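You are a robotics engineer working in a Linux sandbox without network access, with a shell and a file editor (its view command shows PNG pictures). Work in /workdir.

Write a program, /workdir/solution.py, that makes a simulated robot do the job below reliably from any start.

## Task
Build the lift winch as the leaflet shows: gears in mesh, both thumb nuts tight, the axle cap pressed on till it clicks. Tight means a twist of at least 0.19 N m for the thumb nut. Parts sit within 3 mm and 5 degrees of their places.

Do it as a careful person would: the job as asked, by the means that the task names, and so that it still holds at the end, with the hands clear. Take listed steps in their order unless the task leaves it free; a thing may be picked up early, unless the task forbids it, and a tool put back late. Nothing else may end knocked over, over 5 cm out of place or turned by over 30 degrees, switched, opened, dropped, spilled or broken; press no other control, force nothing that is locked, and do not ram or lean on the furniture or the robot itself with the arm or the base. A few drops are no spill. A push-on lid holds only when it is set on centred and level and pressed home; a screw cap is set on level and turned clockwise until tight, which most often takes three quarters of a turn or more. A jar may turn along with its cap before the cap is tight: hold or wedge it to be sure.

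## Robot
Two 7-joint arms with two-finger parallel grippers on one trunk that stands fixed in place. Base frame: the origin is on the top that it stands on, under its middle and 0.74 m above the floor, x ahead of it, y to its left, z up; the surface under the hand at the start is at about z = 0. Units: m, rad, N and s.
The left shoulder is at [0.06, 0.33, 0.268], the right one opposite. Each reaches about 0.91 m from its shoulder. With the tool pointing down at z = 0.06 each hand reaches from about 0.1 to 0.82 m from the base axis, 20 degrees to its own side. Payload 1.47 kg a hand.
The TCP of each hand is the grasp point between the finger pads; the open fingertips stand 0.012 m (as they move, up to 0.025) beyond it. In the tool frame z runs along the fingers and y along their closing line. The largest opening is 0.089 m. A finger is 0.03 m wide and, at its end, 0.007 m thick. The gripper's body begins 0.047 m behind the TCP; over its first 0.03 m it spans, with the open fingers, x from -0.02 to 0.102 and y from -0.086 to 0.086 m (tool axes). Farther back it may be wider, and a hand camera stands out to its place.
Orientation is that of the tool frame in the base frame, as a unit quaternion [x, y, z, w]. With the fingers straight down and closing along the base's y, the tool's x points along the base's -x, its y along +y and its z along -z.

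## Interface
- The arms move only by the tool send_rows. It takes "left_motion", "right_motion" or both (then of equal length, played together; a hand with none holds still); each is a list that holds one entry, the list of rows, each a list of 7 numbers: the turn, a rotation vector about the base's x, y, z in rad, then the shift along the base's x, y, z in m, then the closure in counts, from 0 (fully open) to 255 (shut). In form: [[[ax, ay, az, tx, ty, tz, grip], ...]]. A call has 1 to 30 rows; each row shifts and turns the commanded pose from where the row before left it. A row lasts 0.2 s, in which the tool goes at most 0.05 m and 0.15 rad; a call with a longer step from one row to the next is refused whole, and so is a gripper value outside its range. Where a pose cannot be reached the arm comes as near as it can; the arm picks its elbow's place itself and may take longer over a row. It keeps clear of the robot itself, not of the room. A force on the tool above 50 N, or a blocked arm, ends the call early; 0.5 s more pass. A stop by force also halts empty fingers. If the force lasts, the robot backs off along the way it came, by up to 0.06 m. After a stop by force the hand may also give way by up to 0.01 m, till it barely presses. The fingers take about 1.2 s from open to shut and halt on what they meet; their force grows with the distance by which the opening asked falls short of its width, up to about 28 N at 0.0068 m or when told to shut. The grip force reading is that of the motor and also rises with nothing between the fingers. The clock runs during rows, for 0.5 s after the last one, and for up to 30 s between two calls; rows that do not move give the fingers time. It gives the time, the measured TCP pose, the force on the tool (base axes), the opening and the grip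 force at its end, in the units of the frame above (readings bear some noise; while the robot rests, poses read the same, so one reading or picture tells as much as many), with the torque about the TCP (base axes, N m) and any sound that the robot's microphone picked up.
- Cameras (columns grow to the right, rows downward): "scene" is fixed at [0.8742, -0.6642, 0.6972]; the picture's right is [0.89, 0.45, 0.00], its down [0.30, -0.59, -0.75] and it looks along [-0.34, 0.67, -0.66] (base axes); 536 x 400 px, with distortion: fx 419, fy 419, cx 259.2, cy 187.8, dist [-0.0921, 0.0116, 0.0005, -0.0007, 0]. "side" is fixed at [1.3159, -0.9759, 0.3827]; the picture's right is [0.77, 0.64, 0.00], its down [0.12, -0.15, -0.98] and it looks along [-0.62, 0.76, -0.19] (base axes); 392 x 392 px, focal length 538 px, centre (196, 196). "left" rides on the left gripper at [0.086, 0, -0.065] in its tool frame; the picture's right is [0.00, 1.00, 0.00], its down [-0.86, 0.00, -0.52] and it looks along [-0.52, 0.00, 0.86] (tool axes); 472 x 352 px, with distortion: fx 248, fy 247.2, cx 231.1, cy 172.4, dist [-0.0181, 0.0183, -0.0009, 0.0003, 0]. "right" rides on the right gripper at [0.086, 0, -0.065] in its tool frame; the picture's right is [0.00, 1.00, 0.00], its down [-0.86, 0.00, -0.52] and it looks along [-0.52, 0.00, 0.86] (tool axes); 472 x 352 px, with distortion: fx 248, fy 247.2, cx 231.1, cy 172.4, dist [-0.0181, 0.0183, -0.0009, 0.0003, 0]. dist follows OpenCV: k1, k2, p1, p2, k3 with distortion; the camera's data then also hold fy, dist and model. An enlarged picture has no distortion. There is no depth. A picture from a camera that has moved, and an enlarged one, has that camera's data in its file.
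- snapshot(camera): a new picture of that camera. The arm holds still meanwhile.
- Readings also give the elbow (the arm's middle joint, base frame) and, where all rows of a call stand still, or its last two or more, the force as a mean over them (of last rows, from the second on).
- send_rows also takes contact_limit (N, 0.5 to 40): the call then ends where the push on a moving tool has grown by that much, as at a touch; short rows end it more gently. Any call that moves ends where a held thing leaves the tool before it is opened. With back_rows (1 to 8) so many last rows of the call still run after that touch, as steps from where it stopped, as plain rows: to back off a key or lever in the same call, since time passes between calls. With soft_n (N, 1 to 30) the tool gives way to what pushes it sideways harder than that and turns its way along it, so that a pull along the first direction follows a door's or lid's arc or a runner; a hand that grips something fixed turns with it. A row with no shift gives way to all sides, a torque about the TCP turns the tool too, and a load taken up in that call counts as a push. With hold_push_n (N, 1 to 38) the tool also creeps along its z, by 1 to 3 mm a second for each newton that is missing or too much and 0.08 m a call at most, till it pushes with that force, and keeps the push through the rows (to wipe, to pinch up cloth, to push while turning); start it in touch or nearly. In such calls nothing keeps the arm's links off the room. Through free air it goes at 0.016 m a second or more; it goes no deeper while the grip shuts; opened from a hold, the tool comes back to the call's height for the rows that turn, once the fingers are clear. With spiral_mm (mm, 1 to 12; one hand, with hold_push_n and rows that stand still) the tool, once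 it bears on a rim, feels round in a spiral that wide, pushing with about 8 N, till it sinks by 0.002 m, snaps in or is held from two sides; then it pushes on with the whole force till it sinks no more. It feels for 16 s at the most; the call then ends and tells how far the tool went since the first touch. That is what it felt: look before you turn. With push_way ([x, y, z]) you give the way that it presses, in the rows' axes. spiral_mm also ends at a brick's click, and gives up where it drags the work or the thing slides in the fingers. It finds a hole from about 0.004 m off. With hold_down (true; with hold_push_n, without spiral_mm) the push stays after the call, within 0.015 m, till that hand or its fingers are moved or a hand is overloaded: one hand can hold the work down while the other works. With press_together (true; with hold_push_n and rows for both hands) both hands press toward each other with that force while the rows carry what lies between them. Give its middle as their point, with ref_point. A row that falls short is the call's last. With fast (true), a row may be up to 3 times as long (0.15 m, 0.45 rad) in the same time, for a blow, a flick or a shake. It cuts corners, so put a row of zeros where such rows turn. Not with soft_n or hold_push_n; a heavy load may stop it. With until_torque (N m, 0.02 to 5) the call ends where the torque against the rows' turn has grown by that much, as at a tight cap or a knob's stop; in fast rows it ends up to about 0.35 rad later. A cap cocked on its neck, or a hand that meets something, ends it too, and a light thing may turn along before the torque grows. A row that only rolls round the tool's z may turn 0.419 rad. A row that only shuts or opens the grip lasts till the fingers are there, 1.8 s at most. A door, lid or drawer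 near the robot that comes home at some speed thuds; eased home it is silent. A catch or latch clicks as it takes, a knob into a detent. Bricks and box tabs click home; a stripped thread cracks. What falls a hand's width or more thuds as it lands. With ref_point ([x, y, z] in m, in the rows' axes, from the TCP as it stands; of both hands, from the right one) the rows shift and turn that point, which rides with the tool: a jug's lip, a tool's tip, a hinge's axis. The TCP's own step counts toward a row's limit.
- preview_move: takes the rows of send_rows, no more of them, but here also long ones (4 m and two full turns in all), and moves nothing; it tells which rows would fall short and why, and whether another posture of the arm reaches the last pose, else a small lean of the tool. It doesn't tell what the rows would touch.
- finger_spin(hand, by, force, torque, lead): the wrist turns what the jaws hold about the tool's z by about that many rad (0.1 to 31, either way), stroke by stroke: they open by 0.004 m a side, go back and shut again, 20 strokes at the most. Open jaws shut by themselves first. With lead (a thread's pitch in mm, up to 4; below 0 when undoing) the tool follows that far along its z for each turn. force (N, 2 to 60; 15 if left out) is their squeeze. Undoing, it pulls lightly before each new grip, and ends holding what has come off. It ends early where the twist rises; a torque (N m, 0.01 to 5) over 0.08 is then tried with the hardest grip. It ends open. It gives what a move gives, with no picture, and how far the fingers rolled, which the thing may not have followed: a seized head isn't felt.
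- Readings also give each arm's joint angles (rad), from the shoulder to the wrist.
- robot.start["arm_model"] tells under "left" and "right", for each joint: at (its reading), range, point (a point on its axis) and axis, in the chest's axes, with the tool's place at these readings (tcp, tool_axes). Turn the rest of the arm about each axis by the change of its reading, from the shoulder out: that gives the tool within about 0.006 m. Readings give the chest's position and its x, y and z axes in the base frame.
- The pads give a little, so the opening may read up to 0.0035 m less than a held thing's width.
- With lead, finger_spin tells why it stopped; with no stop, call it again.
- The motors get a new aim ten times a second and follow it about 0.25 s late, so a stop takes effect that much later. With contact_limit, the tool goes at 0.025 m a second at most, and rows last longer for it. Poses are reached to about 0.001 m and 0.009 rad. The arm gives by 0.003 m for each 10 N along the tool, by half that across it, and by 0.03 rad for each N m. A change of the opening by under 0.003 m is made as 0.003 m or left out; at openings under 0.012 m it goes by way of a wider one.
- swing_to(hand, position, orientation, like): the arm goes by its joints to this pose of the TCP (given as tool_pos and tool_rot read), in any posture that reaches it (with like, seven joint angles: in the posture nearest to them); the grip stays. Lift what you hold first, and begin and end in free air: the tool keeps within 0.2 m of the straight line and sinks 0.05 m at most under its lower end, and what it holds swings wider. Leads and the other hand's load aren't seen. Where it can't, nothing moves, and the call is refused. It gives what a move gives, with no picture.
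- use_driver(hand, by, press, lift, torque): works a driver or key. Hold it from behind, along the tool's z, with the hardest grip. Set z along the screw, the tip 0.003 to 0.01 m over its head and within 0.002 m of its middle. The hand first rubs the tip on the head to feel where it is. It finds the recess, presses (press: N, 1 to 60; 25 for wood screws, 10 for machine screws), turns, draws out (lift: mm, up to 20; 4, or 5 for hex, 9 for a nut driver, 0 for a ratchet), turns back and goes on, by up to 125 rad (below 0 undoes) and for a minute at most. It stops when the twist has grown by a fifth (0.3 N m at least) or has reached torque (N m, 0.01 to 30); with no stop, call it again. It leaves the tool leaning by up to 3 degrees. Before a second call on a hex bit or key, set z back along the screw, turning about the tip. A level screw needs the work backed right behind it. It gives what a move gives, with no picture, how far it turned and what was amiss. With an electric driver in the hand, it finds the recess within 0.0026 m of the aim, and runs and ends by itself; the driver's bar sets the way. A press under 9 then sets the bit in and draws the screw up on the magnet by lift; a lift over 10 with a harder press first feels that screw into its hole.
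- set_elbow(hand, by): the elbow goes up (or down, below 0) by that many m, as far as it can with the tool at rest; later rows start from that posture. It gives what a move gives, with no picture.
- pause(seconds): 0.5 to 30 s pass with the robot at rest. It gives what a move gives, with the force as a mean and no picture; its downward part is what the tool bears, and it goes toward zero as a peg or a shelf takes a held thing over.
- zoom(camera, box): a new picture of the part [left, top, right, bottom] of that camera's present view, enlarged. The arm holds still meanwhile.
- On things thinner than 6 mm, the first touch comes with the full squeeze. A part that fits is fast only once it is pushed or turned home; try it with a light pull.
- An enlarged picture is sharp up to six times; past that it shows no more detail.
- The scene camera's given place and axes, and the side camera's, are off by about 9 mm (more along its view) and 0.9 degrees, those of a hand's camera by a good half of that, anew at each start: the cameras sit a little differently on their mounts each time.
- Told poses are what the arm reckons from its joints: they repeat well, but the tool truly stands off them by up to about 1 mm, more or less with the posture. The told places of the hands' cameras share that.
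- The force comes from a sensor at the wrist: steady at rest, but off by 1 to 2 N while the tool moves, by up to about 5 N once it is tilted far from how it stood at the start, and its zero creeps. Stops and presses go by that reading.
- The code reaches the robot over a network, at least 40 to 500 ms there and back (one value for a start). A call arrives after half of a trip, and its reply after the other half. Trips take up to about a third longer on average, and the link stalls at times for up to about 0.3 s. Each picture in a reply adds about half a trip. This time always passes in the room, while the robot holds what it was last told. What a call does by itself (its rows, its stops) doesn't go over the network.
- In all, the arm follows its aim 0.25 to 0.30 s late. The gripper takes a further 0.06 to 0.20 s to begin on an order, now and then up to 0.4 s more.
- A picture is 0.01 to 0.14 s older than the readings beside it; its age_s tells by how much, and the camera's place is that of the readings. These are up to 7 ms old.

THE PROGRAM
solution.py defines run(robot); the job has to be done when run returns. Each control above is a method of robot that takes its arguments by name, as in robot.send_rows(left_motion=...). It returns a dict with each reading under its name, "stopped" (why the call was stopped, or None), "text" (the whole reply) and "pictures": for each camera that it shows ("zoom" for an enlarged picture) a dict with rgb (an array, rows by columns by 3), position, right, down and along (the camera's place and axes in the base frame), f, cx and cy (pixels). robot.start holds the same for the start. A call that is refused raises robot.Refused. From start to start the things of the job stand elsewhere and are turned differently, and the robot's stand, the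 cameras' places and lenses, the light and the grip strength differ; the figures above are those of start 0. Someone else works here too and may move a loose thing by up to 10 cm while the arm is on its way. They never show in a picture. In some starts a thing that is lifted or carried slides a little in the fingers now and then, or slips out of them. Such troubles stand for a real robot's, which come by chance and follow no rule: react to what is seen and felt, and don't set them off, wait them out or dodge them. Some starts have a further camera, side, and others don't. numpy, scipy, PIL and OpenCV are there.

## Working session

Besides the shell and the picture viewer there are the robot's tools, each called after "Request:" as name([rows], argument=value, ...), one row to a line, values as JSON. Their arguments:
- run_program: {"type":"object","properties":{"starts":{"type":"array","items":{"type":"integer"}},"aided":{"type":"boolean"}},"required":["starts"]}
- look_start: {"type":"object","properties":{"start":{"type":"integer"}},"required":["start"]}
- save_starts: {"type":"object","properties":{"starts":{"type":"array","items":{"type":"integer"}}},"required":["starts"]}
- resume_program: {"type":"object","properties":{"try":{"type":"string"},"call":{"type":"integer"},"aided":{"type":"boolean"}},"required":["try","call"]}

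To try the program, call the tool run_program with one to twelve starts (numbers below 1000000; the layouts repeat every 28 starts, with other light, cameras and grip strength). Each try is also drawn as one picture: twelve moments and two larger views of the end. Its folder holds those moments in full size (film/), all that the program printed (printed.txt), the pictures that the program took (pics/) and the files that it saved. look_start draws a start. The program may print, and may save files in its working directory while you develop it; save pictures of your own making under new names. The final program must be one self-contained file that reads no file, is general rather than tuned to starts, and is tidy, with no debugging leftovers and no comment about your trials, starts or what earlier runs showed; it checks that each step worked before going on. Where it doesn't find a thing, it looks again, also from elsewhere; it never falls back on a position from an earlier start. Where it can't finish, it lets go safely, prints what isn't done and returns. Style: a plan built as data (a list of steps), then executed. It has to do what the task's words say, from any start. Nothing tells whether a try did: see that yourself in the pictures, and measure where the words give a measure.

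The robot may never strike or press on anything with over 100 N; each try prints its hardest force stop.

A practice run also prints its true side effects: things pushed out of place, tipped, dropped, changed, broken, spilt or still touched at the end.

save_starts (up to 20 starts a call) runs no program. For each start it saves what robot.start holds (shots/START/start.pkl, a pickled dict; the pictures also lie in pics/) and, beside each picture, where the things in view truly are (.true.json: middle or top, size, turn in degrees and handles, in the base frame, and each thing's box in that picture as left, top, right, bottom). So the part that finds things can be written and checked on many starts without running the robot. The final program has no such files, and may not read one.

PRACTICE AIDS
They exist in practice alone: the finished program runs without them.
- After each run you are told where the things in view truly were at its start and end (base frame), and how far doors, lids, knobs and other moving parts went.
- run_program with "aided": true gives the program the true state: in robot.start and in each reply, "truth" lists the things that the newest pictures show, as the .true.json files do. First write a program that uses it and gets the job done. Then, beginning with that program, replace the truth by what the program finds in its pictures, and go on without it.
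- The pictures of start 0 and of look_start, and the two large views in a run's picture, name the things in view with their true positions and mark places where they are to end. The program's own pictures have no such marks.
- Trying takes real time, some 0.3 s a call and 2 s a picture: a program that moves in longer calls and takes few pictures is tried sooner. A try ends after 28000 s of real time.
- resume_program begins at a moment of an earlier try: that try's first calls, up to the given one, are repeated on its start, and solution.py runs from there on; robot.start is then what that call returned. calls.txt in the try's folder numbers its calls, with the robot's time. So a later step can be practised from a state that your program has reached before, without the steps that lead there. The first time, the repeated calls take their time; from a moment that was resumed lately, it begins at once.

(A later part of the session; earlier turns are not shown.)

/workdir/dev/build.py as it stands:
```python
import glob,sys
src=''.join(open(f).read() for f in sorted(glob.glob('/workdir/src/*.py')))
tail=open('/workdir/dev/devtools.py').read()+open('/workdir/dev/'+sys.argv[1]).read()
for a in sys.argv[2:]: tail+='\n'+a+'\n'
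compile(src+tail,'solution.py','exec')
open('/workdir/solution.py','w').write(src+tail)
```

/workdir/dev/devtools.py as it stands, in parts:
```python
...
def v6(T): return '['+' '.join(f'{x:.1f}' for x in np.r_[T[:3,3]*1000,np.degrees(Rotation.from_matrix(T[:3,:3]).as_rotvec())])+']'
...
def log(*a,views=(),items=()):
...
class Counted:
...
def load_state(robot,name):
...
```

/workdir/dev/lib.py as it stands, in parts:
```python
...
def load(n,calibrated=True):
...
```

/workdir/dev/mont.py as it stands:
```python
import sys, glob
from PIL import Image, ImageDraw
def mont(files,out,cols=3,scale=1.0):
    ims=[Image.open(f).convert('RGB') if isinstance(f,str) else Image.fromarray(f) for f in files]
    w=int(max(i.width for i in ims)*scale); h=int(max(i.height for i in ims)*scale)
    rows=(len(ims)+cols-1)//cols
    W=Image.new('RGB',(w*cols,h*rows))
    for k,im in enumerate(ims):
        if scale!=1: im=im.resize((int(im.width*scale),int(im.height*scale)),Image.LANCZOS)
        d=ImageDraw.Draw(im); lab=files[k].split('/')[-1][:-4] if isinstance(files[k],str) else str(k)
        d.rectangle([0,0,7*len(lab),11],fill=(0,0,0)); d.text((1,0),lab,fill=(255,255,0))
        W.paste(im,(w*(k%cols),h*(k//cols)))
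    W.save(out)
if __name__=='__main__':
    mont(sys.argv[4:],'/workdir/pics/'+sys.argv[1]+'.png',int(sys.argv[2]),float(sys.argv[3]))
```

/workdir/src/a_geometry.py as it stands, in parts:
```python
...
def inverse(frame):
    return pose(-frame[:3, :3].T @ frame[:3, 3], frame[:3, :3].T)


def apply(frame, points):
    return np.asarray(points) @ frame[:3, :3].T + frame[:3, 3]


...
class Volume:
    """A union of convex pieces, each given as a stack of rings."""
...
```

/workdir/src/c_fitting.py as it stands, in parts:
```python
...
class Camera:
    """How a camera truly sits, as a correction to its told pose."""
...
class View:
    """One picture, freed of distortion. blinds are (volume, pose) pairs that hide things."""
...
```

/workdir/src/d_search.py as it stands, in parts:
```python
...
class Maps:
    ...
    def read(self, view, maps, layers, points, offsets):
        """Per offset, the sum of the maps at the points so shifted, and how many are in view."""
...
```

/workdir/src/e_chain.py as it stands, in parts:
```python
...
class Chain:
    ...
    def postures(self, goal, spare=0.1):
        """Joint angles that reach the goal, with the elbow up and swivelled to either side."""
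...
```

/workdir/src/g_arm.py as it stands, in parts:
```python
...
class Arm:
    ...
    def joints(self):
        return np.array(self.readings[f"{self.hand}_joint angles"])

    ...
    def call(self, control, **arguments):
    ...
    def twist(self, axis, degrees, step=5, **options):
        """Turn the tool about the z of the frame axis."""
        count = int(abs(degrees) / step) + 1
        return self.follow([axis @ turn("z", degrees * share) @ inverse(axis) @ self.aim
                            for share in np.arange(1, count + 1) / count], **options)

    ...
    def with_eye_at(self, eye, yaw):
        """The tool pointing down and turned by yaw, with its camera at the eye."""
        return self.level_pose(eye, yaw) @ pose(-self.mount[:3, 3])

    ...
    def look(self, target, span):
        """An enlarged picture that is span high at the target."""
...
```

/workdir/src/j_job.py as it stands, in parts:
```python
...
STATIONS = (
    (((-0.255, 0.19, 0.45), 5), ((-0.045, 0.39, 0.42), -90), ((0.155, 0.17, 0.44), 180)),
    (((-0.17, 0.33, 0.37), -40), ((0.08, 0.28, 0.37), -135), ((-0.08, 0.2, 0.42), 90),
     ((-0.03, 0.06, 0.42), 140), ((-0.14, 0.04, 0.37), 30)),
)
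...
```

Request:
resume_program(try="023_start8", call=181)

```text
start 8: the program ran to its end; ended at 1532 s after 680 calls; force stops 0; side effects: none; picture: runs/024_start8/film.png
truly, at the start (base frame, m): winch base middle [0.465, -0.07, 0.061], turned 90.0 degrees; double gear middle [0.403, -0.243, 0.023], turned 11.0 degrees; drive pinion middle [0.378, -0.068, 0.049], turned -45.0 degrees; brass collar middle [0.271, -0.367, 0.006], turned 111.0 degrees; drum gear middle [0.588, -0.263, 0.021], turned 68.0 degrees; string drum middle [0.539, -0.337, 0.026], turned 23.0 degrees; white spacer middle [0.473, 0.245, 0.026], turned -130.0 degrees; black pillar middle [0.44, 0.121, 0.038], turned -97.0 degrees; black pillar middle [0.602, 0.205, 0.038], turned -129.0 degrees; top plate middle [0.6, -0.07, 0.025], turned 90.0 degrees; winch crank middle [0.674, -0.347, 0.029], turned 135.0 degrees; thumb nut middle [0.552, 0.086, 0.018], turned 131.0 degrees; thumb nut middle [0.516, 0.314, 0.006], turned 112.0 degrees; axle cap middle [0.693, 0.153, 0.007], turned 79.0 degrees; winch leaflet middle [0.198, 0.016, 0.133], turned 81.0 degrees; winch project board middle [0.525, -0.07, 0.011], turned 90.0 degrees
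truly, at the end (base frame, m): winch base middle [0.465, -0.07, 0.061], turned 90.0 degrees; double gear middle [0.465, -0.07, 0.037], turned -1.0 degrees; drive pinion middle [0.465, -0.106, 0.063], turned -64.0 degrees; drum gear middle [0.465, -0.033, 0.047], turned 62.0 degrees; string drum middle [0.466, -0.033, 0.062], turned 155.0 degrees; white spacer middle [0.465, -0.07, 0.062], turned 90.0 degrees; black pillar middle [0.465, -0.155, 0.051], turned -41.0 degrees; black pillar middle [0.465, 0.015, 0.051], turned -47.0 degrees; top plate middle [0.466, -0.07, 0.081], turned 90.0 degrees; winch crank middle [0.586, 0.102, 0.029], turned 30.0 degrees; thumb nut middle [0.465, -0.155, 0.09], turned 113.0 degrees; thumb nut middle [0.465, 0.015, 0.09], turned -142.0 degrees; axle cap middle [0.693, 0.153, 0.007], turned 79.0 degrees; orange t-shirt middle [0.18, -0.544, 0.039], its own corners (two of the hem, then the upper outer ends) [[0.185, -0.463, 0.006], [0.203, -0.539, 0.005], [0.082, -0.56, 0.005], [0.253, -0.483, 0.007]], the middle of its top edge [0.128, -0.636, 0.006], 17% lying open; wash tub middle [0.17, -0.535, 0.043], turned 90.0 degrees; shirt tray middle [0.41, 0.29, -0.103], turned 90.0 degrees
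fit: string drum (red): the string drum is no longer under the hand
fit: string drum (red): the string drum is not where it was seen
tighten: thumb nut (front stud): the left arm was stopped: stopped in row 6 (left hand): the arm was blocked (hand on something outside); the commanded pose is now the measured one
fit: thumb nut (back stud): the thumb nut slipped out of the fingers
tighten: thumb nut (back stud): the left arm was stopped: stopped in row 4 (left hand): the force on the tool changed by as much as was asked; the commanded pose now lies on the row's line, as far along as the tool got
fit: winch crank (yellow): the winch crank slipped out of the fingers
fit: winch crank (yellow): the winch crank does not find its pin
fit: winch crank (yellow): the winch crank does not find its pin
fit: winch crank (yellow): the winch crank does not find its pin
Not done from 17 fit: winch crank (yellow)
real 2309 MB 584
```

```bash
cd /workdir; dev/lg 024_start8 200 | grep -v -E "candidates|kept|fixture|search" | sed -n 1,150p
```

```text
260s c181 ===== 8 fit: string drum (red)
266s c185 inspected string drum right 0.6029 [539.0 -336.9 11.4 0 0 -0.5] [539.5 -337.1 10.2 -0.3 -0.5 0.6] #1
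266s c185 plan string drum right 0.3164 0.04 [0 0 29.4 0 180.0 0] [539.0 -336.9 40.8 180.0 -0.8 0] [464.6 -33.7 46.9 0 0 75.0]
276s c189 last look 0.03489 [0.3 0.2 0 0 0 0] #2
276s c189 TROUBLE the string drum is no longer under the hand
294s c198 inspected string drum right 0.05745 [547.1 -367.5 45.2 -101.7 96.8 42.0] [539.0 -336.9 11.4 0 0 -0.5] #3
294s c198 TROUBLE the string drum is not where it was seen
329s c241 surveyed #4
343s c246 inspected string drum right 0.5877 [457.9 -295.4 11.3 0 0 4.5] [457.8 -295.5 10.0 -0.6 -0.8 0] #5
343s c246 plan string drum right 0.2264 0.04 [0 0 29.4 0 180.0 0] [457.9 -295.4 40.7 132.1 -122.2 0] [464.7 -33.2 46.6 0 0 165.0]
353s c250 last look 0.5853 [-0.2 0.3 0.1 0 0 0] #6
359s c253 gripped string drum 0.0391 0.04 [-0.2 -0.1 -0.1 0.6 0.1 0] [ 0.  -0.3 -0.1]
368s c258 in hand 0.4088 [1.9 -0.1 0.6 0 -1.9 1.1] 0.6534 [-0.5 -0.2 3.7 0 -0.3 1.5] #7
368s c259 base 0.5379 [-0.6 0 0.4 0 0 0.2] #8
372s c262 touch [0 0.1 0 0 0 0] [-0.2 -0.1 17.2 0.1 0.3 -0.3] 53.21 [ 0.  -0.2 -0.5]
373s c263 lowered 0 6 [37.1 -0.5 44.1 -0.1 0.3 74.7] [-0.3 -0.7  0.3]
377s c266 lowered 15 6 [36.8 -1.0 44.1 -0.2 0.5 89.8] [ 0.  -0.5  0. ]
380s c269 lowered 15 6 [36.3 -1.2 44.2 0.3 0.5 104.5] [-0.1 -0.5  0.1]
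384s c272 lowered 15 6 [36.7 -0.8 42.8 0.1 0.6 119.4] [ 0.2 -0.3 -0.5]
387s c275 lowered -8 6 [36.7 -1.0 44.2 0.1 0.5 111.8] [ 0.1 -0.3  0. ]
391s c278 lowered -15 6 [36.8 -0.9 44.2 0.3 0.5 97.0] [-0.4 -0.8  0.5]
395s c281 lowered -15 6 [36.8 -0.8 44.1 0.2 0.3 81.9] [ 0.  -0.5 -0.1]
398s c284 lowered -14 6 [37.1 -0.3 44.3 0.2 0.3 67.4] [-0.4 -0.6  0.3]
401s c287 lowered -8 6 [37.0 -0.5 44.1 0.2 0.3 59.7] [-0.1 -0.5  0.1]
405s c290 lowered -7 6 [36.4 -0.5 44.3 0.2 0.7 52.9] [-0.7 -0.5  0.1]
408s c293 lowered -8 6 [37.1 -0.6 36.2 -0.3 0.6 44.5] [-0.1 -0.5  0. ]
408s c293 reached True [37.1 -0.6 36.2 -0.3 0.6 44.5]
411s c296 base 0.6208 [0.2 0 -0.3 0 0 -0.1] #9
411s c297 gauged string drum 0.5095 [36.5 -0.3 35.4 0 0 43.5] #10
411s c297 ===== 9 fit: white spacer (blue)
419s c302 inspected white spacer left 0.7476 [473.3 245.7 12.1 0 0 7.5] [474.1 245.1 12.2 -0.4 -1.2 -3.2] #11
419s c302 plan white spacer left 0.7235 0.014 [4.0 0 30.5 0 180.0 0] [476.5 248.1 42.6 -57.9 170.4 0] [464.8 -70.1 46.8 0 0 -134.9]
428s c306 last look 0.7847 [-0.3 -0.2 0 0 0 0] #12
433s c309 gripped white spacer 0.0137 0.014 [-0.3 0.3 0.8 0.3 -0.4 -0.3] [0.1 0.2 0.1]
444s c314 in hand 0.6413 [0.4 0.3 -0.1 0 0.5 0.1] 0.6445 [-0.2 0.3 0.5 0 0.9 0.1] #13
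444s c315 base 0.6828 [0.5 -0.9 0.8 0 0 0] #14
448s c318 touch [0.1 0.1 0 0 0 0] [0.4 0 25.8 -0.1 0.2 0.3] 61.81 [ 0.2 -0.1 -0.1]
450s c319 lowered 0 6 [-0.2 -0.2 36.2 -0.3 0 135.3] [-0.1  0.3  0.5]
450s c319 reached True [-0.2 -0.2 36.2 -0.3 0 135.3]
453s c322 base 0.6786 [0.1 0.3 0.2 0 0 -0.1] #15
453s c323 gauged white spacer 0.7857 [0 -0.3 36.7 0 0 135.4] #16
453s c323 ===== 10 fit: black pillar (front stud)
461s c327 inspected black pillar left 0.8988 [440.4 121.6 11.8 0 0 -13.1] [439.6 121.2 11.2 0.2 0.5 29.6] #17
461s c327 plan black pillar left 0.05782 0.018 [0 0 54.5 0 180.0 0] [440.4 121.6 66.3 174.6 -43.7 0] [465.3 -154.5 25.9 0 0 45.0]
470s c331 last look 0.7974 [-0.1 0.1 0 0 0 0] #18
475s c334 gripped black pillar 0.0167 0.018 [-0.4 0.1 0.2 -0.1 0.3 0.1] [-0.1 -0.1  0. ]
482s c339 in hand 0.6911 [0.4 -0.1 0.2 0 -0.3 -2.4] 0.6813 [0.1 0 0.5 0 -0.2 0.1] #19
482s c340 base 0.6386 [0 0 -0.3 0 0 0] #20
486s c343 touch [-0.1 0 0 0 0 0] [-0.3 0.1 61.5 0.1 0.3 -0.4] 75.53 [ 0.1  0.1 -0.4]
489s c344 lowered 0 6 [-85.5 -0.2 14.1 0.2 0.2 -45.4] [-0.1  0.3  0.3]
489s c344 reached True [-85.5 -0.2 14.1 0.2 0.2 -45.4]
492s c347 base 0.6407 [0.2 0.1 0 0 0 0] #21
492s c348 gauged black pillar 0.6962 [-85.3 -0.2 14.1 0 0 -50.7] #22
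492s c348 ===== 11 fit: black pillar (back stud)
499s c352 inspected black pillar left 0.8699 [602.1 205.7 12.1 0 0 -29.6] [603.3 204.3 12.4 -1.3 -1.0 4.0] #23
499s c352 plan black pillar left 0.18 0.018 [0 0 54.5 0 180.0 0] [602.1 205.7 66.6 -46.0 -174.0 0] [465.2 15.6 25.5 0 0 60.0]
506s c356 last look 0.8255 [0.4 0 -0.1 0 0 0] #24
511s c359 gripped black pillar 0.0175 0.018 [-0.2 0 -0.5 0 0 0] [0.3 0.2 0.1]
521s c364 in hand 0.717 [0.9 0.4 0.6 0 -0.8 1.9] 0.742 [-0.4 0.2 1.7 0 -0.2 1.5] #25
521s c365 base 0.6584 [0.1 -0.1 0.8 0 0 0] #26
525s c368 touch [0.1 0 0 0 0 0] [-0.1 -0.8 71.5 -0.1 -0.1 -0.1] 85.55 [0.  0.6 0.1]
528s c371 touch [0.2 0.5 0 0 0 0] [-0.2 0.5 61.3 0 0.4 0.1] 75.26 [ 0.3  0.5 -0.2]
531s c372 lowered 0 6 [85.2 0.1 13.8 -0.2 -0.1 -30.1] [-0.1 -0.5  0.9]
531s c372 reached True [85.2 0.1 13.8 -0.2 -0.1 -30.1]
534s c375 base 0.6734 [0 0.2 0 0 0 0.1] #27
534s c376 gauged black pillar 0.7059 [85.0 -0.3 13.9 0 0 -25.6] #28
534s c376 ===== 12 fit: top plate (front stud, yellow, blue, red, back stud)
542s c381 inspected top plate right 0.7012 [599.8 -69.9 20.2 0 0 90.0] [599.4 -69.5 19.8 3.6 2.9 89.8] #29
542s c381 plan top plate right 0.465 0.03 [0 0 26.1 0 180.0 0] [599.8 -69.9 46.3 -127.3 127.2 0] [465.1 -69.3 77.3 0 0 90.1]
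556s c385 last look 0.735 [0.4 0.5 0 0 0 0] #30
560s c388 gripped top plate 0.03 0.03 [0.2 -0.1 -0.7 0.6 0.1 -0.1] [-0.2 -0.7 -0.6]
566s c393 in hand 0.6786 [0.1 0.5 -0.7 0 0.1 0] 0.6806 [0.2 0.5 -0.8 0 0 0] #31
566s c394 base 0.4927 [-0.5 0.6 -0.5 0 0 0] #32
570s c397 touch [0 0 0 0 0 0] [-0.6 -0.6 9.9 -0.1 -0.2 0] 74.85 [-0.2 -0.3 -1.7]
572s c398 lowered 0 6 [0 -0.8 72.5 -0.3 -0.4 0] [-0.4 -0.6 -0.7]
573s c399 lowered 0 9 [0.6 -0.8 68.9 -0.2 -0.1 -0.1] [ 0.1 -0.6 -1.3]
574s c400 lowered 0 12 [0.4 -0.5 68.5 -0.1 0.1 -0.2] [-0.1 -0.3 -1.6]
574s c400 reached True [0.4 -0.5 68.5 -0.1 0.1 -0.2]
576s c403 base 0.6329 [-0.4 0 -0.1 0 0 0] #33
576s c404 gauged top plate 0.7075 [0.3 -0.2 64.1 0 0 -0.1] #34
576s c404 ===== 13 fit: thumb nut (front stud)
588s c409 inspected thumb nut left 0.7604 [552.4 86.5 12.0 0 0 -4.1] [552.1 86.3 11.3 -0.6 0.6 -2.9] #35
588s c409 plan thumb nut left 0.8943 0.0246 [0 0 28.0 0 180.0 0] [552.4 86.5 40.0 17.1 -179.2 0] [464.6 -155.1 91.2 0 0 0.1]
599s c413 last look 0.7643 [-0.1 0.2 0 0 0 0] #36
603s c416 gripped thumb nut 0.0239 0.0246 [0.2 -0.3 -0.3 0.1 0.2 0.5] [0.1 0.  0. ]
611s c421 in hand 0.7829 [0.1 0.5 0.6 0 -0.4 -0.2] 0.7892 [-0.3 0.5 1.0 0 -0.7 -0.2] #37
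611s c422 base 0.509 [0.9 -1.0 -0.6 0 0 0] #38
615s c425 touch [0.1 0 0 0 0 0] [-0.3 -0.1 -0.4 -0.2 0.3 0.2] 79.22 [0.5 0.6 0. ]
616s c426 lowered 0 6 [-85.2 0.3 79.2 0 0.5 -89.8] [0.4 0.5 0.2]
616s c426 reached True [-85.2 0.3 79.2 0 0.5 -89.8]
619s c429 base 0.5787 [0.4 -0.3 -0.2 0 0 -0.1] #39
619s c430 gauged thumb nut 0.7212 [-85.4 0.1 79.5 0 0 -89.7] #40
619s c430 ===== 14 tighten: thumb nut (front stud)
626s c433 base 0.6666 [-0.6 0.6 0.4 0 0 -0.1] #41
626s c434 gauged thumb nut 0.7053 [-85.1 0 79.2 0 0 -0.1] #42
694s c436 spun None 75.39 19.9 [0.1 0.  0.1] [-0.3 1.0 -2.4 -1.0 0.3 -119.8]
695s c437 TROUBLE the left arm was stopped: stopped in row 6 (left hand): the arm was blocked (hand on something outside); the commanded pose is now the measured one
730s c481 surveyed #43
738s c484 base 0.6384 [-0.1 0.5 0.3 0 0 -0.2] #44
738s c485 gauged thumb nut 0.6498 [-85.0 0.1 75.5 0 0 2.8] #45
815s c487 spun the twist at the wrist rose to the torque asked for 71.37 17.66 [ 0.1 -0.3 -0.9] [0.7 0.1 1.6 -0.2 -0.5 104.2]
817s c490 base 0.6108 [0 0.1 -0.2 0 0 0.1] #46
817s c491 gauged thumb nut 0.6529 [-85.0 0.1 73.3 0 0 3.3] #47
817s c491 ===== 15 fit: thumb nut (back stud)
827s c496 inspected thumb nut left 0.72 [516.5 314.2 0.5 0 0 -7.7] [516.0 314.5 -0.6 1.3 0.7 -0.2] #48
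827s c496 plan thumb nut left 0.7624 0.0246 [0 0 28.0 0 180.0 0] [516.5 314.2 28.5 -79.9 -161.3 0] [464.6 14.9 90.9 0 0 -120.0]
836s c500 last look 0.7209 [-0.8 0.4 0 0 0 0] #49
840s c503 gripped thumb nut 0.0239 0.0246 [-0.1 0.3 -0.1 -0.1 0.4 0] [ 0.1 -0.3 -0.3]
846s c506 TROUBLE the thumb nut slipped out of the fingers
882s c550 surveyed #50
922s c555 inspected thumb nut left 0.5674 [469.3 72.9 10.1 0 0 -1.8] [469.2 72.5 9.6 -2.1 -0.4 -0.3] #51
922s c555 plan thumb nut left 1.325 0.0246 [0 0 30.5 0 180.0 0] [469.3 72.9 40.6 -111.8 -141.1 0] [465.5 15.0 90.9 0 0 90.0]
931s c559 last look 0.5674 [-0.3 -0.2 0 0 0 0] #52
935s c562 gripped thumb nut 0.0243 0.0246 [-0.8 0.1 0.3 0.1 0.3 0.4] [-0.3  0.3 -0.4]
946s c567 in hand 0.4664 [-1.0 0.4 0.4 0 0.1 -0.9] 0.4695 [-1.6 0.4 1.9 0 -1.9 -0.2] #53
946s c568 base 0.5815 [0.6 0.2 -0.2 0 0 -0.1] #54
950s c571 touch [0 -0.1 0 0 0 0] [0 0.9 -0.3 0 0.1 0] 79.26 [ 0.1  0.3 -0.8]
951s c572 lowered 0 6 [84.8 0.6 77.4 0 0.1 0] [0.2 0.2 0. ]
951s c572 reached True [84.8 0.6 77.4 0 0.1 0]
953s c575 base 0.5766 [-0.5 -0.1 -0.2 0 0 0.1] #55
953s c576 gauged thumb nut 0.5936 [85.6 0 77.6 0 0 -2.1] #56
953s c576 ===== 16 tighten: thumb nut (back stud)
961s c579 base 0.6758 [-0.3 0.5 0.2 0 0 0.1] #57
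961s c580 gauged thumb nut 0.5612 [85.4 0.1 77.0 0 0 -0.5] #58
1030s c582 spun None 74.66 19.9 [-0.2  0.6 -0.4] [0.1 -0.2 -1.7 -0.8 0.5 -120.1]
1095s c584 spun None 71.06 15.36 [ 0.   0.9 -0.1] [0.7 -0.8 1.9 -0.6 -0.3 -105.5]
1097s c585 TROUBLE the left arm was stopped: stopped in row 4 (left hand): the force on the tool changed by as much as was asked; the commanded pose now lies on the row's line, as far along as the too
1099s c586 no station left -0.255 0.19
1099s c586 no station left -0.045 0.39
1099s c586 no station left 0.155 0.17
1117s c608 surveyed #59
1124s c611 base 0.6799 [-0.7 1.2 -0.8 0 0 0.2] #60
1124s c612 gauged thumb nut 0.5447 [85.3 0.1 71.5 0 0 -1.8] #61
1153s c614 spun the twist at the wrist rose to the torque asked for 72.75 2.478 [ 0.5 -0.1 -0.2] [0.7 -0.8 0.2 0 0.3 -1.4]
1156s c617 base 0.6779 [0.2 -0.1 0 0 0 0] #62
1156s c618 gauged thumb nut 0.4963 [85.3 0.1 71.2 0 0 -2.1] #63
1156s c618 ===== 17 fit: winch crank (yellow)
1162s c622 inspected winch crank right 0.5717 [682.0 -354.6 11.5 0 0 134.5] [682.5 -354.8 10.6 -0.3 -0.1 134.5] #64
1162s c622 plan winch crank right 2.696 0.0196 [0 0 30.2 0 180.0 0] [679.1 -351.8 41.7 -69.6 -166.0 0] [464.4 -107.0 85.4 0 0 0.1]
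1177s c628 last look 0.5872 [-0.1 0.1 0 0 0 0] #65
1182s c631 gripped winch crank 0.0201 0.0196 [-0.8 0 0.1 0 0 0.2] [ 0.1 -0.1 -0.2]
1187s c634 TROUBLE the winch crank slipped out of the fingers
1208s c658 no station left -0.255 0.19
1208s c658 no station left -0.045 0.39
1208s c658 no station left 0.155 0.17
1208s c658 surveyed #66
1217s c662 inspected winch crank right 0.5886 [628.2 -244.9 11.0 0 0 102.2] [628.9 -244.7 10.3 -0.5 -0.8 102.2] #67
1217s c662 plan winch crank right 2.163 0.0196 [0 0 30.2 0 180.0 0] [627.3 -241.0 41.2 -113.0 -140.1 0] [464.9 -106.2 85.4 0 0 0.1]
1225s c666 last look 0.609 [-0.3 -0.2 0 0 0 0] #68
1231s c669 gripped winch crank 0.0201 0.0196 [0.4 0.3 -0.2 -0.1 -0.2 0] [-0.1 -0.3  0. ]
```

```bash
cd /workdir; dev/lg 024_start8 170 | grep -v -E "candidates|kept|fixture|search" | sed -n '151,175p'; echo ...; dev/lg 024_start8 170 | grep -v -E "candidates|kept|fixture|search|touch" | sed -n '/1231s/,$p' | tail -32; ls runs/024_start8; sed -n '434,438p;486,488p;582,586p;614p' runs/024_start8/calls.txt | cut -c1-300
```

```text
1239s c674 in hand 0.607 [-1.6 0.3 0.6 0 1.6 0.1] 0.6083 [-1.6 0.2 0.6 0 1.5 0.2] #69
1239s c675 base 0.6893 [-0.3 0.3 1.0 0 0 -0.2] #70
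1239s c676 gauged drive pinion 0.1611 [-36.5 0 13.4 0 0 13.0] #71
1243s c679 touch [0 0 0 0 0 0] [0.4 0.1 11.1 0.1 0.1 -0.2] 86.11 [-0.2 -0.3  0.3]
1247s c682 touch [-0.7 0 0 0 0 0.3] [-1.1 -0.2 11.0 0.1 0 0.4] 86 [ 0.2 -0.3  0.5]
1250s c685 touch [0.2 -0.9 0 0 0 -0.5] [0.5 -0.9 11.0 0.1 0.1 -0.6] 86.01 [ 0.  -0.2  0.3]
1253s c688 touch [-0.3 0.6 0 0 0 -0.4] [0 0.3 10.9 -0.4 -0.2 -0.1] 85.88 [ 0.  -0.3  0.2]
1256s c691 touch [1.8 0.3 0 0 0 -0.1] [1.0 -0.2 10.8 0.1 0.1 -0.1] 85.81 [-0.7 -0.6  0.1]
1260s c694 touch [-1.1 0.7 0 0 0 0.2] [-0.3 0.1 10.9 0.1 0.2 -0.1] 85.92 [-0.1 -0.4  0.1]
1263s c697 touch [-2.6 0 0 0 0 1.6] [-1.6 0.4 10.9 0.2 -0.1 1.7] 85.88 [-0.2 -0.4  0.2]
1266s c700 touch [-0.6 -1.2 0 0 0 -1.3] [0.5 -1.5 11.0 0 0.1 -1.4] 86.01 [-0.1 -0.3  0.5]
1269s c703 touch [1.4 0.9 0 0 0 1.4] [1.1 1.1 10.7 0 0.1 1.3] 85.71 [-0.4 -0.4  0.5]
1272s c706 touch [-2.7 -0.2 0 0 0 1.9] [-1.8 -0.8 10.7 0.3 -0.6 2.1] 85.73 [-0.1 -0.4  0.9]
1276s c709 touch [2.2 0 0 0 0 -0.6] [1.3 0.3 10.6 0 0.1 -0.7] 85.61 [-0.5 -0.6  0.3]
1279s c712 touch [-3.5 0.1 0 0 0 0.6] [-2.1 -0.3 10.8 -0.1 -0.4 0.5] 85.75 [-0.1 -0.4  0.7]
1282s c715 touch [-0.8 1.7 0 0 0 -3.6] [-0.3 1.5 10.6 0 0 -3.4] 85.6 [ 0.  -0.4  0.3]
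1285s c718 touch [2.4 -0.3 0 0 0 2.1] [1.2 -0.6 10.8 0 0.4 1.9] 85.83 [-2.8 -1.9  1.3]
1286s c719 TROUBLE the winch crank does not find its pin
1288s c721 in hand 0.5645 [0.3 0 -0.3 0 -0.1 0.1] 0.5718 [0.3 -0.1 -0.4 0 -0.1 0.2] #72
1288s c721 landing [461.2 210.8 42.5 0 178.5 0] [466.8 211.0 12.0 0 0 179.8]
1298s c723 landed [0.2 0.3 -7.0 0.2 -0.2 0.1] [ 0.  -1.   0.6]
1325s c730 inspected winch crank left 0.556 [465.0 211.0 13.8 19.1 -0.2 178.9] [466.5 211.2 19.0 -0.3 0.4 179.7] #73
1325s c730 plan winch crank right 3.568 0.0196 [0 0 26.5 0 180.0 0] [451.1 210.9 43.9 -0.1 -167.8 -0.2] [464.5 -106.5 86.3 0 0 -0.1]
1341s c735 last look 0.585 [0.6 -0.1 -0.1 0 0 0] #74
1347s c738 gripped winch crank 0.0201 0.0196 [-0.2 0.4 0.1 0.1 0.3 0.3] [ 0.2 -0.3  0.2]
...
1231s c669 gripped winch crank 0.0201 0.0196 [0.4 0.3 -0.2 -0.1 -0.2 0] [-0.1 -0.3  0. ]
1239s c674 in hand 0.607 [-1.6 0.3 0.6 0 1.6 0.1] 0.6083 [-1.6 0.2 0.6 0 1.5 0.2] #69
1239s c675 base 0.6893 [-0.3 0.3 1.0 0 0 -0.2] #70
1239s c676 gauged drive pinion 0.1611 [-36.5 0 13.4 0 0 13.0] #71
1286s c719 TROUBLE the winch crank does not find its pin
1288s c721 in hand 0.5645 [0.3 0 -0.3 0 -0.1 0.1] 0.5718 [0.3 -0.1 -0.4 0 -0.1 0.2] #72
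1288s c721 landing [461.2 210.8 42.5 0 178.5 0] [466.8 211.0 12.0 0 0 179.8]
1298s c723 landed [0.2 0.3 -7.0 0.2 -0.2 0.1] [ 0.  -1.   0.6]
1325s c730 inspected winch crank left 0.556 [465.0 211.0 13.8 19.1 -0.2 178.9] [466.5 211.2 19.0 -0.3 0.4 179.7] #73
1325s c730 plan winch crank right 3.568 0.0196 [0 0 26.5 0 180.0 0] [451.1 210.9 43.9 -0.1 -167.8 -0.2] [464.5 -106.5 86.3 0 0 -0.1]
1341s c735 last look 0.585 [0.6 -0.1 -0.1 0 0 0] #74
1347s c738 gripped winch crank 0.0201 0.0196 [-0.2 0.4 0.1 0.1 0.3 0.3] [ 0.2 -0.3  0.2]
1356s c743 in hand 0.4618 [-1.5 0.2 0.2 0 0.3 0] 0.5029 [-2.0 0 0.8 0 0 -0.2] #75
1356s c744 base 0.6368 [0 0 0 0 0 0.1] #76
1356s c745 gauged drive pinion 0.2951 [-36.6 0 13.9 0 0 94.0] #77
1402s c786 TROUBLE the winch crank does not find its pin
1403s c788 in hand 0.4866 [0.4 -0.1 -0.1 0 -1.0 0] 0.4957 [0.6 -0.1 -0.4 0 -0.9 0] #78
1403s c788 landing [513.2 191.2 43.1 179.3 0 15.7] [496.9 191.1 13.6 0 -9.3 0]
1413s c790 landed [0.5 -0.1 -0.9 -0.1 0 -0.2] [-0.1  0.   1. ]
1444s c797 inspected winch crank right 0.631 [497.0 191.0 11.6 0 0 -0.1] [497.2 191.0 14.6 -0.1 -9.3 0.2] #79
1444s c797 plan winch crank right 2.236 0.0196 [0 0 29.0 0 180.0 0] [501.0 191.0 40.6 -180.0 0.2 0] [464.5 -106.4 86.4 0 0 0]
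1455s c801 last look 0.6098 [-0.1 -0.2 0 0 0 0] #80
1460s c804 gripped winch crank 0.0201 0.0196 [-0.4 -0.6 -0.6 0 -0.1 0.5] [-0.5 -0.3  0.5]
1467s c809 in hand 0.5692 [0.4 0.4 1.0 0 -1.2 0.5] 0.59 [0.2 0.4 1.4 0 -1.8 0.5] #81
1467s c810 base 0.6974 [-0.3 -0.1 0 0 0 0] #82
1467s c811 gauged drive pinion 0.1961 [-36.6 0 14.2 0 0 144.2] #83
1515s c854 TROUBLE the winch crank does not find its pin
1517s c856 in hand 0.5933 [-0.2 0.3 -0.1 0 -0.4 -0.3] 0.5972 [-0.2 0.3 -0.1 0 -0.4 -0.3] #84
1517s c856 landing [578.3 97.7 42.7 -173.4 -46.5 -2.5] [575.5 95.4 12.0 0 0 29.8]
1526s c858 landed [-0.3 -0.2 1.1 0.1 -0.1 -0.3] [-0.9 -0.8  0.9]
calls.txt
dbg
film
film.png
log.txt
pics
printed.txt
solution.py
state10.pkl
state11.pkl
state12.pkl
state13.pkl
state14.pkl
state15.pkl
state16.pkl
state17.pkl
state8.pkl
state9.pkl
state99.pkl
434 626.1 s zoom
435 628.9 s send_rows
436 693.5 s finger_spin
437 695.4 s send_rows
438 697.8 s send_rows
486 741.4 s send_rows
487 814.6 s finger_spin
488 816.0 s send_rows
582 1029.7 s finger_spin
583 1032.5 s send_rows
584 1095.2 s finger_spin
585 1096.8 s send_rows
586 1099.3 s send_rows
614 1153.4 s finger_spin
```

View /workdir/runs/024_start8/film.png

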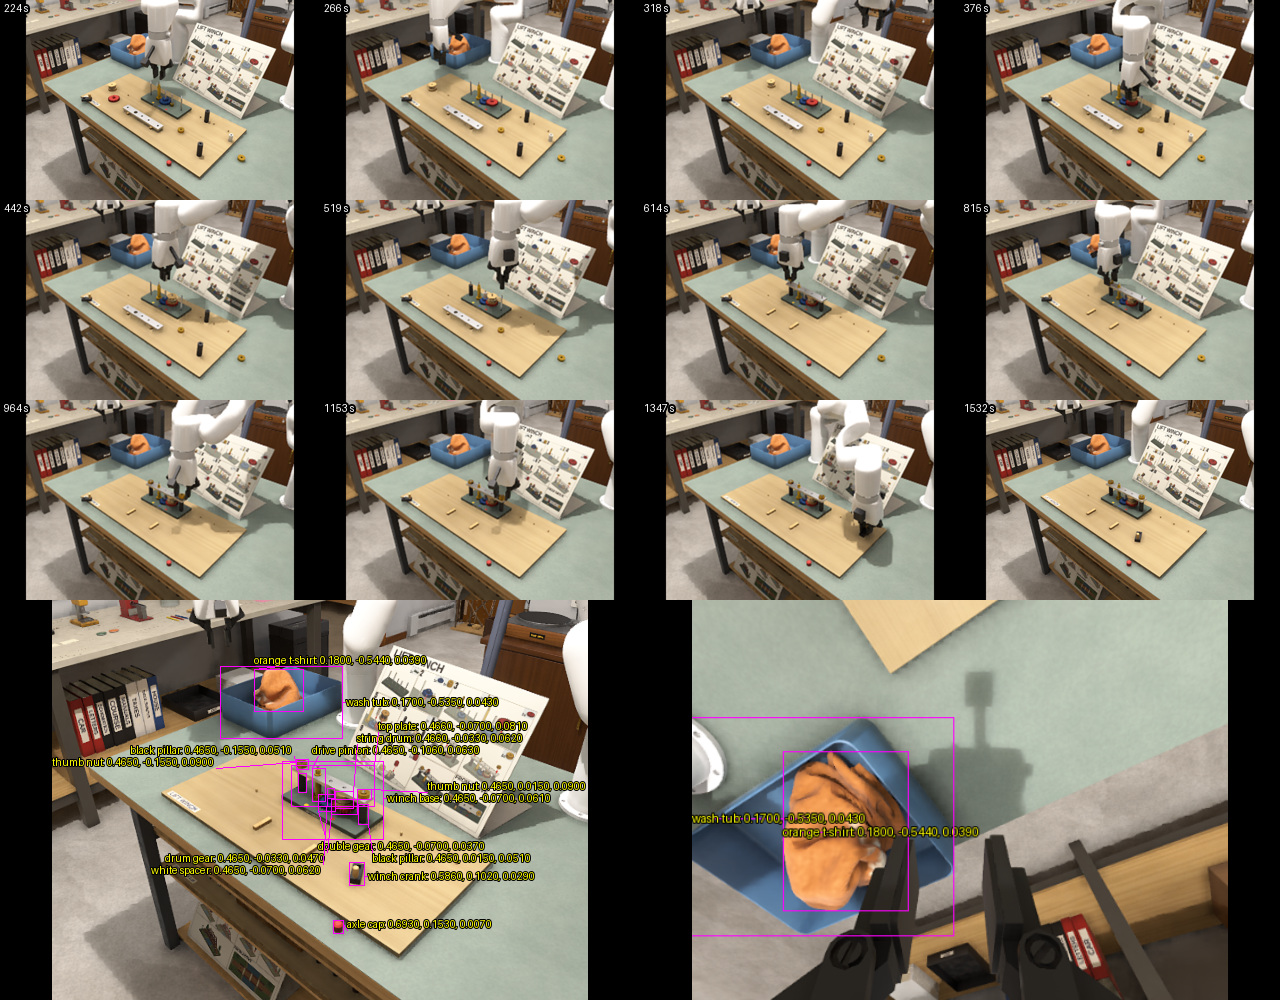

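```bash
cd /workdir; python dev/mont.py m 3 0.85 runs/024_start8/dbg/071_0* runs/024_start8/dbg/077_0* runs/024_start8/dbg/083_0* runs/024_start8/dbg/073_0* runs/024_start8/dbg/073_1* runs/024_start8/dbg/007_0*
cat > dev/x_spin.py <<'EOF'
def run(robot):
    robot=Counted(robot); job=load_state(robot,'/workdir/runs/024_start8/state14.pkl'); _JOB[0]=job
    job.readings.update({k:v for k,v in robot._r.start.items() if k!='pictures'}) if False else None
    arm=job.arms[1]; arm.call('pause',seconds=0.5); t0=arm.tool; arm.aim=t0; arm.counts=153
    def show(tag): log(tag,inverse(t0)@arm.tool,arm.joints[6],arm.opening,arm.force,job.readings.get('fingers rolled'),job.readings['text'][:420] if tag=='spin' else '')
    show('start')
    for by in (2,4,6.3):
        arm.call('finger_spin',hand='left',by=by,force=20,torque=0.28,lead=1.0); show('spin')
    arm.aim=arm.tool
    log('pic',views=[View(arm.call('zoom',camera='scene',box=[200,90,330,190])['pictures']['zoom'],Camera()),arm.look(apply(arm.tool,(0,0,.02)),.08)])
    for k in range(4):
        s=arm.twist(arm.aim,-15,contact_limit=5); show('twist '+str(s))
EOF
python dev/build.py x_spin.py
```

```text
(no output)
```

View /workdir/pics/m.png

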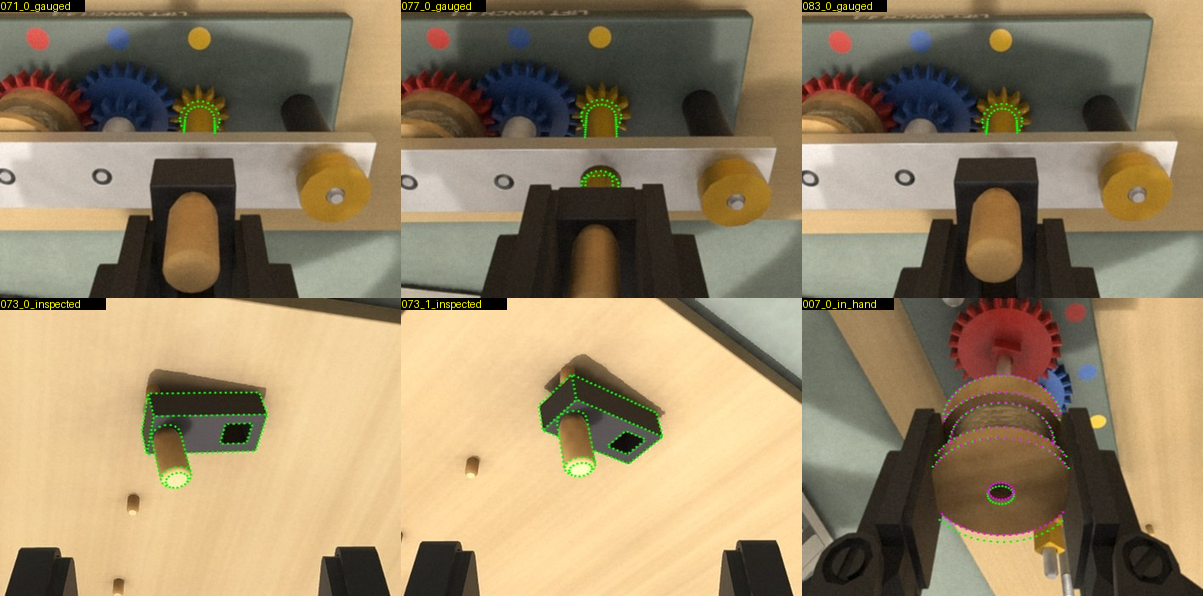

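Request:
resume_program(try="024_start8", call=435)

```text
start 8: the program ran to its end; ended at 687 s after 10 calls; force stops 0; side effects: none; picture: runs/025_start8/film.png
truly, at the start (base frame, m): winch base middle [0.465, -0.07, 0.061], turned 90.0 degrees; double gear middle [0.403, -0.243, 0.023], turned 11.0 degrees; drive pinion middle [0.378, -0.068, 0.049], turned -45.0 degrees; brass collar middle [0.271, -0.367, 0.006], turned 111.0 degrees; drum gear middle [0.588, -0.263, 0.021], turned 68.0 degrees; string drum middle [0.539, -0.337, 0.026], turned 23.0 degrees; white spacer middle [0.473, 0.245, 0.026], turned -130.0 degrees; black pillar middle [0.44, 0.121, 0.038], turned -97.0 degrees; black pillar middle [0.602, 0.205, 0.038], turned -129.0 degrees; top plate middle [0.6, -0.07, 0.025], turned 90.0 degrees; winch crank middle [0.674, -0.347, 0.029], turned 135.0 degrees; thumb nut middle [0.552, 0.086, 0.018], turned 131.0 degrees; thumb nut middle [0.516, 0.314, 0.006], turned 112.0 degrees; axle cap middle [0.693, 0.153, 0.007], turned 79.0 degrees; winch leaflet middle [0.198, 0.016, 0.133], turned 81.0 degrees; winch project board middle [0.525, -0.07, 0.011], turned 90.0 degrees
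truly, at the end (base frame, m): winch base middle [0.465, -0.07, 0.061], turned 90.0 degrees; double gear middle [0.465, -0.07, 0.037], turned -2.0 degrees; drive pinion middle [0.465, -0.106, 0.063], turned -57.0 degrees; drum gear middle [0.465, -0.033, 0.047], turned 61.0 degrees; string drum middle [0.465, -0.033, 0.062], turned 154.0 degrees; white spacer middle [0.465, -0.07, 0.062], turned 104.0 degrees; black pillar middle [0.464, -0.154, 0.052], turned -40.0 degrees; black pillar middle [0.465, 0.015, 0.052], turned -56.0 degrees; top plate middle [0.465, -0.07, 0.081], turned 90.0 degrees; winch crank middle [0.674, -0.346, 0.029], turned 135.0 degrees; thumb nut middle [0.465, -0.155, 0.094], turned 143.0 degrees; thumb nut middle [0.516, 0.314, 0.006], turned 112.0 degrees; axle cap middle [0.693, 0.153, 0.007], turned 79.0 degrees; winch project board middle [0.525, -0.07, 0.011], turned 90.0 degrees; winch leaflet middle [0.198, 0.016, 0.133], turned 81.0 degrees; reel recorder middle [0.488, -0.27, -0.192], turned 90.0 degrees
```

```bash
cd /workdir; dev/lg 025_start8 620; python dev/mont.py m 2 1 runs/025_start8/dbg/001_*.jpg
```

```text
625s c431 start [0 0 0 0 0 0] 1.138 0.0353 [ 0.3  0.1 -0.3] None 
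633s c432 spin [-0.5 1.5 0 -0.3 0.1 114.9] -0.717 0.0353 [ 0.2  0.1 -0.4] 2.007 time: 633.0 | left_tool_pos: [0.4648, -0.1552, 0.1176] | left_tool_rot: [-0.644, 0.765, 0.002, 0] | left_ft_force: [0.2, 0.1, -0.4] | left_mean force: [0.14, 0.22, -0.24] | left_ft_torque: [-0.01, 0.03, 0] | left_gripper_width: 0.0353 | left_gripper_force: 0.1 | left_joint angles: [0.609, 0.693, 0.367, 1.422, -0.264, 1.08, -0.717] | left_elbow: [0.234, 0.186, 0.4622] | right_tool_pos: [0.4198, -0.4702, 0.2998] | right_tool_rot: [0.866
652s c433 spin [-0.5 1.2 1.0 -0.1 0.1 162.9] -1.491 0.0353 [ 0.2  0.1 -0.4] 3.997 time: 651.7 | left_tool_pos: [0.4647, -0.1549, 0.1166] | left_tool_rot: [-0.277, 0.961, 0.003, 0] | left_ft_force: [0.2, 0.1, -0.4] | left_mean force: [0.21, 0.16, -0.31] | left_ft_torque: [-0.02, 0.03, 0] | left_gripper_width: 0.0353 | left_gripper_force: 0 | left_joint angles: [0.503, 0.728, 0.52, 1.419, -0.382, 1.1, -1.491] | left_elbow: [0.2479, 0.1969, 0.4571] | right_tool_pos: [0.4198, -0.4702, 0.2998] | right_tool_rot: [0.866
680s c434 spin [-0.1 1.3 1.7 0.4 -0.3 164.2] -1.506 0.0353 [ 0.3 -0.3 -0.2] 6.301 time: 679.8 | left_tool_pos: [0.4651, -0.1549, 0.1159] | left_tool_rot: [-0.266, 0.964, 0.006, 0.003] | left_ft_force: [0.3, -0.3, -0.2] | left_mean force: [0.32, -0.21, -0.2] | left_ft_torque: [0.05, 0.05, 0] | left_gripper_width: 0.0353 | left_gripper_force: 0 | left_joint angles: [0.504, 0.735, 0.524, 1.41, -0.394, 1.112, -1.506] | left_elbow: [0.2488, 0.196, 0.455] | right_tool_pos: [0.4198, -0.4702, 0.2997] | right_tool_rot: [0.8
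680s c436 pic #1
682s c437 twist None [-0.2 1.0 2.3 0.1 -0.5 149.3] -1.269 0.0353 [ 0.1 -0.2 -0.3] 6.301 
684s c438 twist None [-0.9 1.7 2.9 0.4 -0.1 134.3] -1.021 0.0353 [ 0.3 -0.3 -0.2] 6.301 
686s c439 twist None [-0.6 1.4 2.6 0.2 -0.3 119.2] -0.78 0.0353 [ 0.2 -0.1 -0.3] 6.301 
687s c440 twist None [-0.5 1.3 2.6 0 -0.4 104.4] -0.545 0.0353 [ 0.2 -0.1 -0.2] 6.301 
```

View /workdir/pics/m.png

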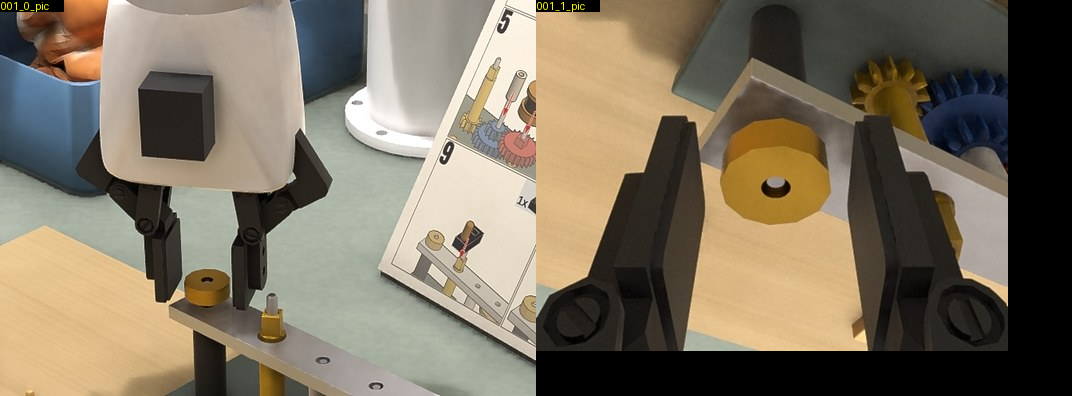

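```bash
cd /workdir; dev/lg 024_start8 150 | grep -E "fixture|kept|search" | head -70; cat > dev/st.py <<'EOF'
from lib import *
_l=log
exec(open('/workdir/dev/devtools.py').read()); log=_l
import time,sys
class Fake:
    Refused=Exception; start=None
def state(run,k): return load_state(Fake(),f'/workdir/runs/{run}/state{k}.pkl')
def dbg(run,n):
    D=pickle.load(open(f'/workdir/runs/{run}/dbg/{n:03d}.pkl','rb')); out=[]
    for d in D['views']:
        v=View.__new__(View); v.camera=Camera(); v.blinds=[(Volume(p),f) for p,f in d['blinds']]; v.f=d['f']; v.centre=d['centre']
        v.rgb=cv2.imdecode(d['rgb'],1); v.told=d['pose']; v.size=np.array(v.rgb.shape[1::-1]); v.cache={}; out.append(v)
    D['views']=out; return D
EOF
cd dev; cat > tmp.py <<'EOF'
from st import *
job=state('024_start8',17); w=job.world; a=job.arms[1]
print(a.joints, v6(a.tool), v6(w.leaflet.frame), v6(w.board.frame))
for (x,y,z),yaw in STATIONS[0]:
    g=a.with_eye_at(apply(w.board.frame,(x,y,z)),yaw)
    P=a.postures(g); print([(round(c,2),np.round(j,2)) for c,j in P])
EOF
export OMP_NUM_THREADS=1 OPENBLAS_NUM_THREADS=1; python tmp.py
```

```text
329s c241 fixture winch base 0.4537 [0.5 -0.1 -0.3 0 0 0]
329s c241 fixture project board 0.4595 [0.4 0.2 -0.1 0 0 0]
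329s c241 fixture leaflet 0.4078 [0.4 0.2 0 0 0 0.2]
329s c241 kept winch crank 0.2885 [-0.2 0.3 0 0.5 0.2 0.2]
329s c241 kept top plate 0.4382 [0.2 0.9 -1.4 4.5 -0.5 -0.2]
329s c241 kept black pillar 0.5591 [0.9 -1.0 0.5 -1.2 -0.9 0]
329s c241 kept black pillar 0.5424 [-0.3 -0.3 -0.5 0.1 0.2 24.5]
329s c241 kept thumb nut 0.5671 [0 0.1 0.7 1.0 0.8 -1.4]
329s c241 kept thumb nut 0.432 [0.2 -0.1 0.5 -0.6 0 -1.3]
329s c241 kept white spacer 0.4604 [0.6 -0.4 0.6 -0.6 -0.6 -2.6]
329s c241 kept axle cap 0.3741 [-0.1 0.1 0.3 -1.2 -0.7 1.5]
329s c241 search string drum True 0.497 [457.8 -295.5 10.0 -0.6 -0.8 0]
730s c481 fixture winch base 0.4373 [-0.7 0 0 0 0 0.2]
730s c481 fixture project board 0.4238 [0.1 0.2 0 0 0 0]
730s c481 fixture leaflet 0.3993 [4.3 -4.2 0 0 0 -1.2]
730s c481 kept winch crank 0.3053 [-0.1 -0.5 -0.2 -0.5 0 0]
730s c481 kept thumb nut 0.6721 [0 0.1 -0.6 0.1 -0.9 -1.4]
730s c481 kept axle cap 0.4152 [0 0.1 0.2 0.8 0.7 -3.7]
882s c550 fixture winch base 0.4526 [0.2 -0.9 0 0 0 0]
882s c550 fixture project board 0.4524 [0.1 -0.1 -0.2 0 0 0]
882s c550 fixture leaflet 0.4487 [0.1 1.2 0 0 0 0]
882s c550 kept winch crank 0.2786 [-0.5 0.1 -0.1 0.5 0.2 -0.2]
882s c550 kept axle cap 0.4414 [0.3 0 -0.6 -0.6 0 4.5]
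882s c550 search winch crank True 0.2771 [683.1 -355.2 10.1 0 -0.6 134.3]
882s c550 search thumb nut True 0.4952 [469.2 72.5 9.6 -2.1 -0.4 -0.3]
882s c550 search winch crank False 0.2763 [683.1 -355.2 10.1 0 -0.5 134.3]
1117s c608 fixture winch base 0.4687 [0.2 -0.5 0 0 0 -0.2]
1117s c608 fixture project board 0.3197 [-0.2 0.5 0 0 0 0]
1117s c608 fixture leaflet 0.4231 [0.3 0 0 0 0 -0.1]
1117s c608 kept winch crank 0.3659 [0.6 0.1 0.5 0.2 0.3 0.2]
1117s c608 kept axle cap 0.4444 [-1.5 1.3 -2.3 0.8 3.2 1.3]
1208s c658 fixture winch base 0.5185 [0.8 -0.6 0 0 0 0]
1208s c658 fixture project board 0.3706 [-0.1 0.1 0 0 0 0]
1208s c658 fixture leaflet 0.3812 [-0.2 -0.1 0 0 0 0]
1208s c658 kept axle cap 0.4806 [1.2 0.2 -0.6 -0.3 -1.9 -6.4]
1208s c658 search winch crank True 0.4847 [628.9 -244.7 10.3 -0.5 -0.8 102.2]
[-1.42 -0.52  0.84  2.13  0.38  1.39 -1.77] [420.1 470.1 300.2 155.6 -90.3 0.0] [297.7 -2.4 -0.0 0.0 0.0 -9.9] [525.5 -69.0 -0.4 -0.0 -0.0 0.0]
[(np.float64(0.0), array([ 0.6 , -0.38,  0.  ,  1.97, -0.  ,  1.55, -2.46])), (np.float64(0.09), array([ 1.2 , -0.44, -0.45,  1.97, -0.19,  1.58, -2.27])), (np.float64(0.37), array([-0.  , -0.44,  0.45,  1.97,  0.19,  1.57, -2.65]))]
[(np.float64(0.0), array([ 0.22, -0.16,  0.  ,  1.85, -0.  ,  1.45,  1.79])), (np.float64(0.09), array([ 0.73, -0.18, -0.45,  1.85, -0.08,  1.45,  1.86])), (np.float64(0.18), array([ 1.27, -0.28, -0.9 ,  1.85, -0.22,  1.47,  1.98])), (np.float64(1.17), array([-0.28, -0.18,  0.45,  1.85,  0.08,  1.45,  1.73]))]
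[(np.float64(0.0), array([ 0.4 ,  0.44,  0.  ,  1.04, -0.  ,  1.67,  0.4 ])), (np.float64(0.09), array([ 0.69,  0.47, -0.45,  1.03,  0.2 ,  1.68,  0.3 ])), (np.float64(0.09), array([ 0.12,  0.47,  0.45,  1.03, -0.2 ,  1.68,  0.51])), (np.float64(0.18), array([ 0.93,  0.57, -0.9 ,  1.02,  0.44,  1.73,  0.18])), (np.float64(0.78), array([-0.12,  0.57,  0.9 ,  1.02, -0.44,  1.73,  0.63]))]
```

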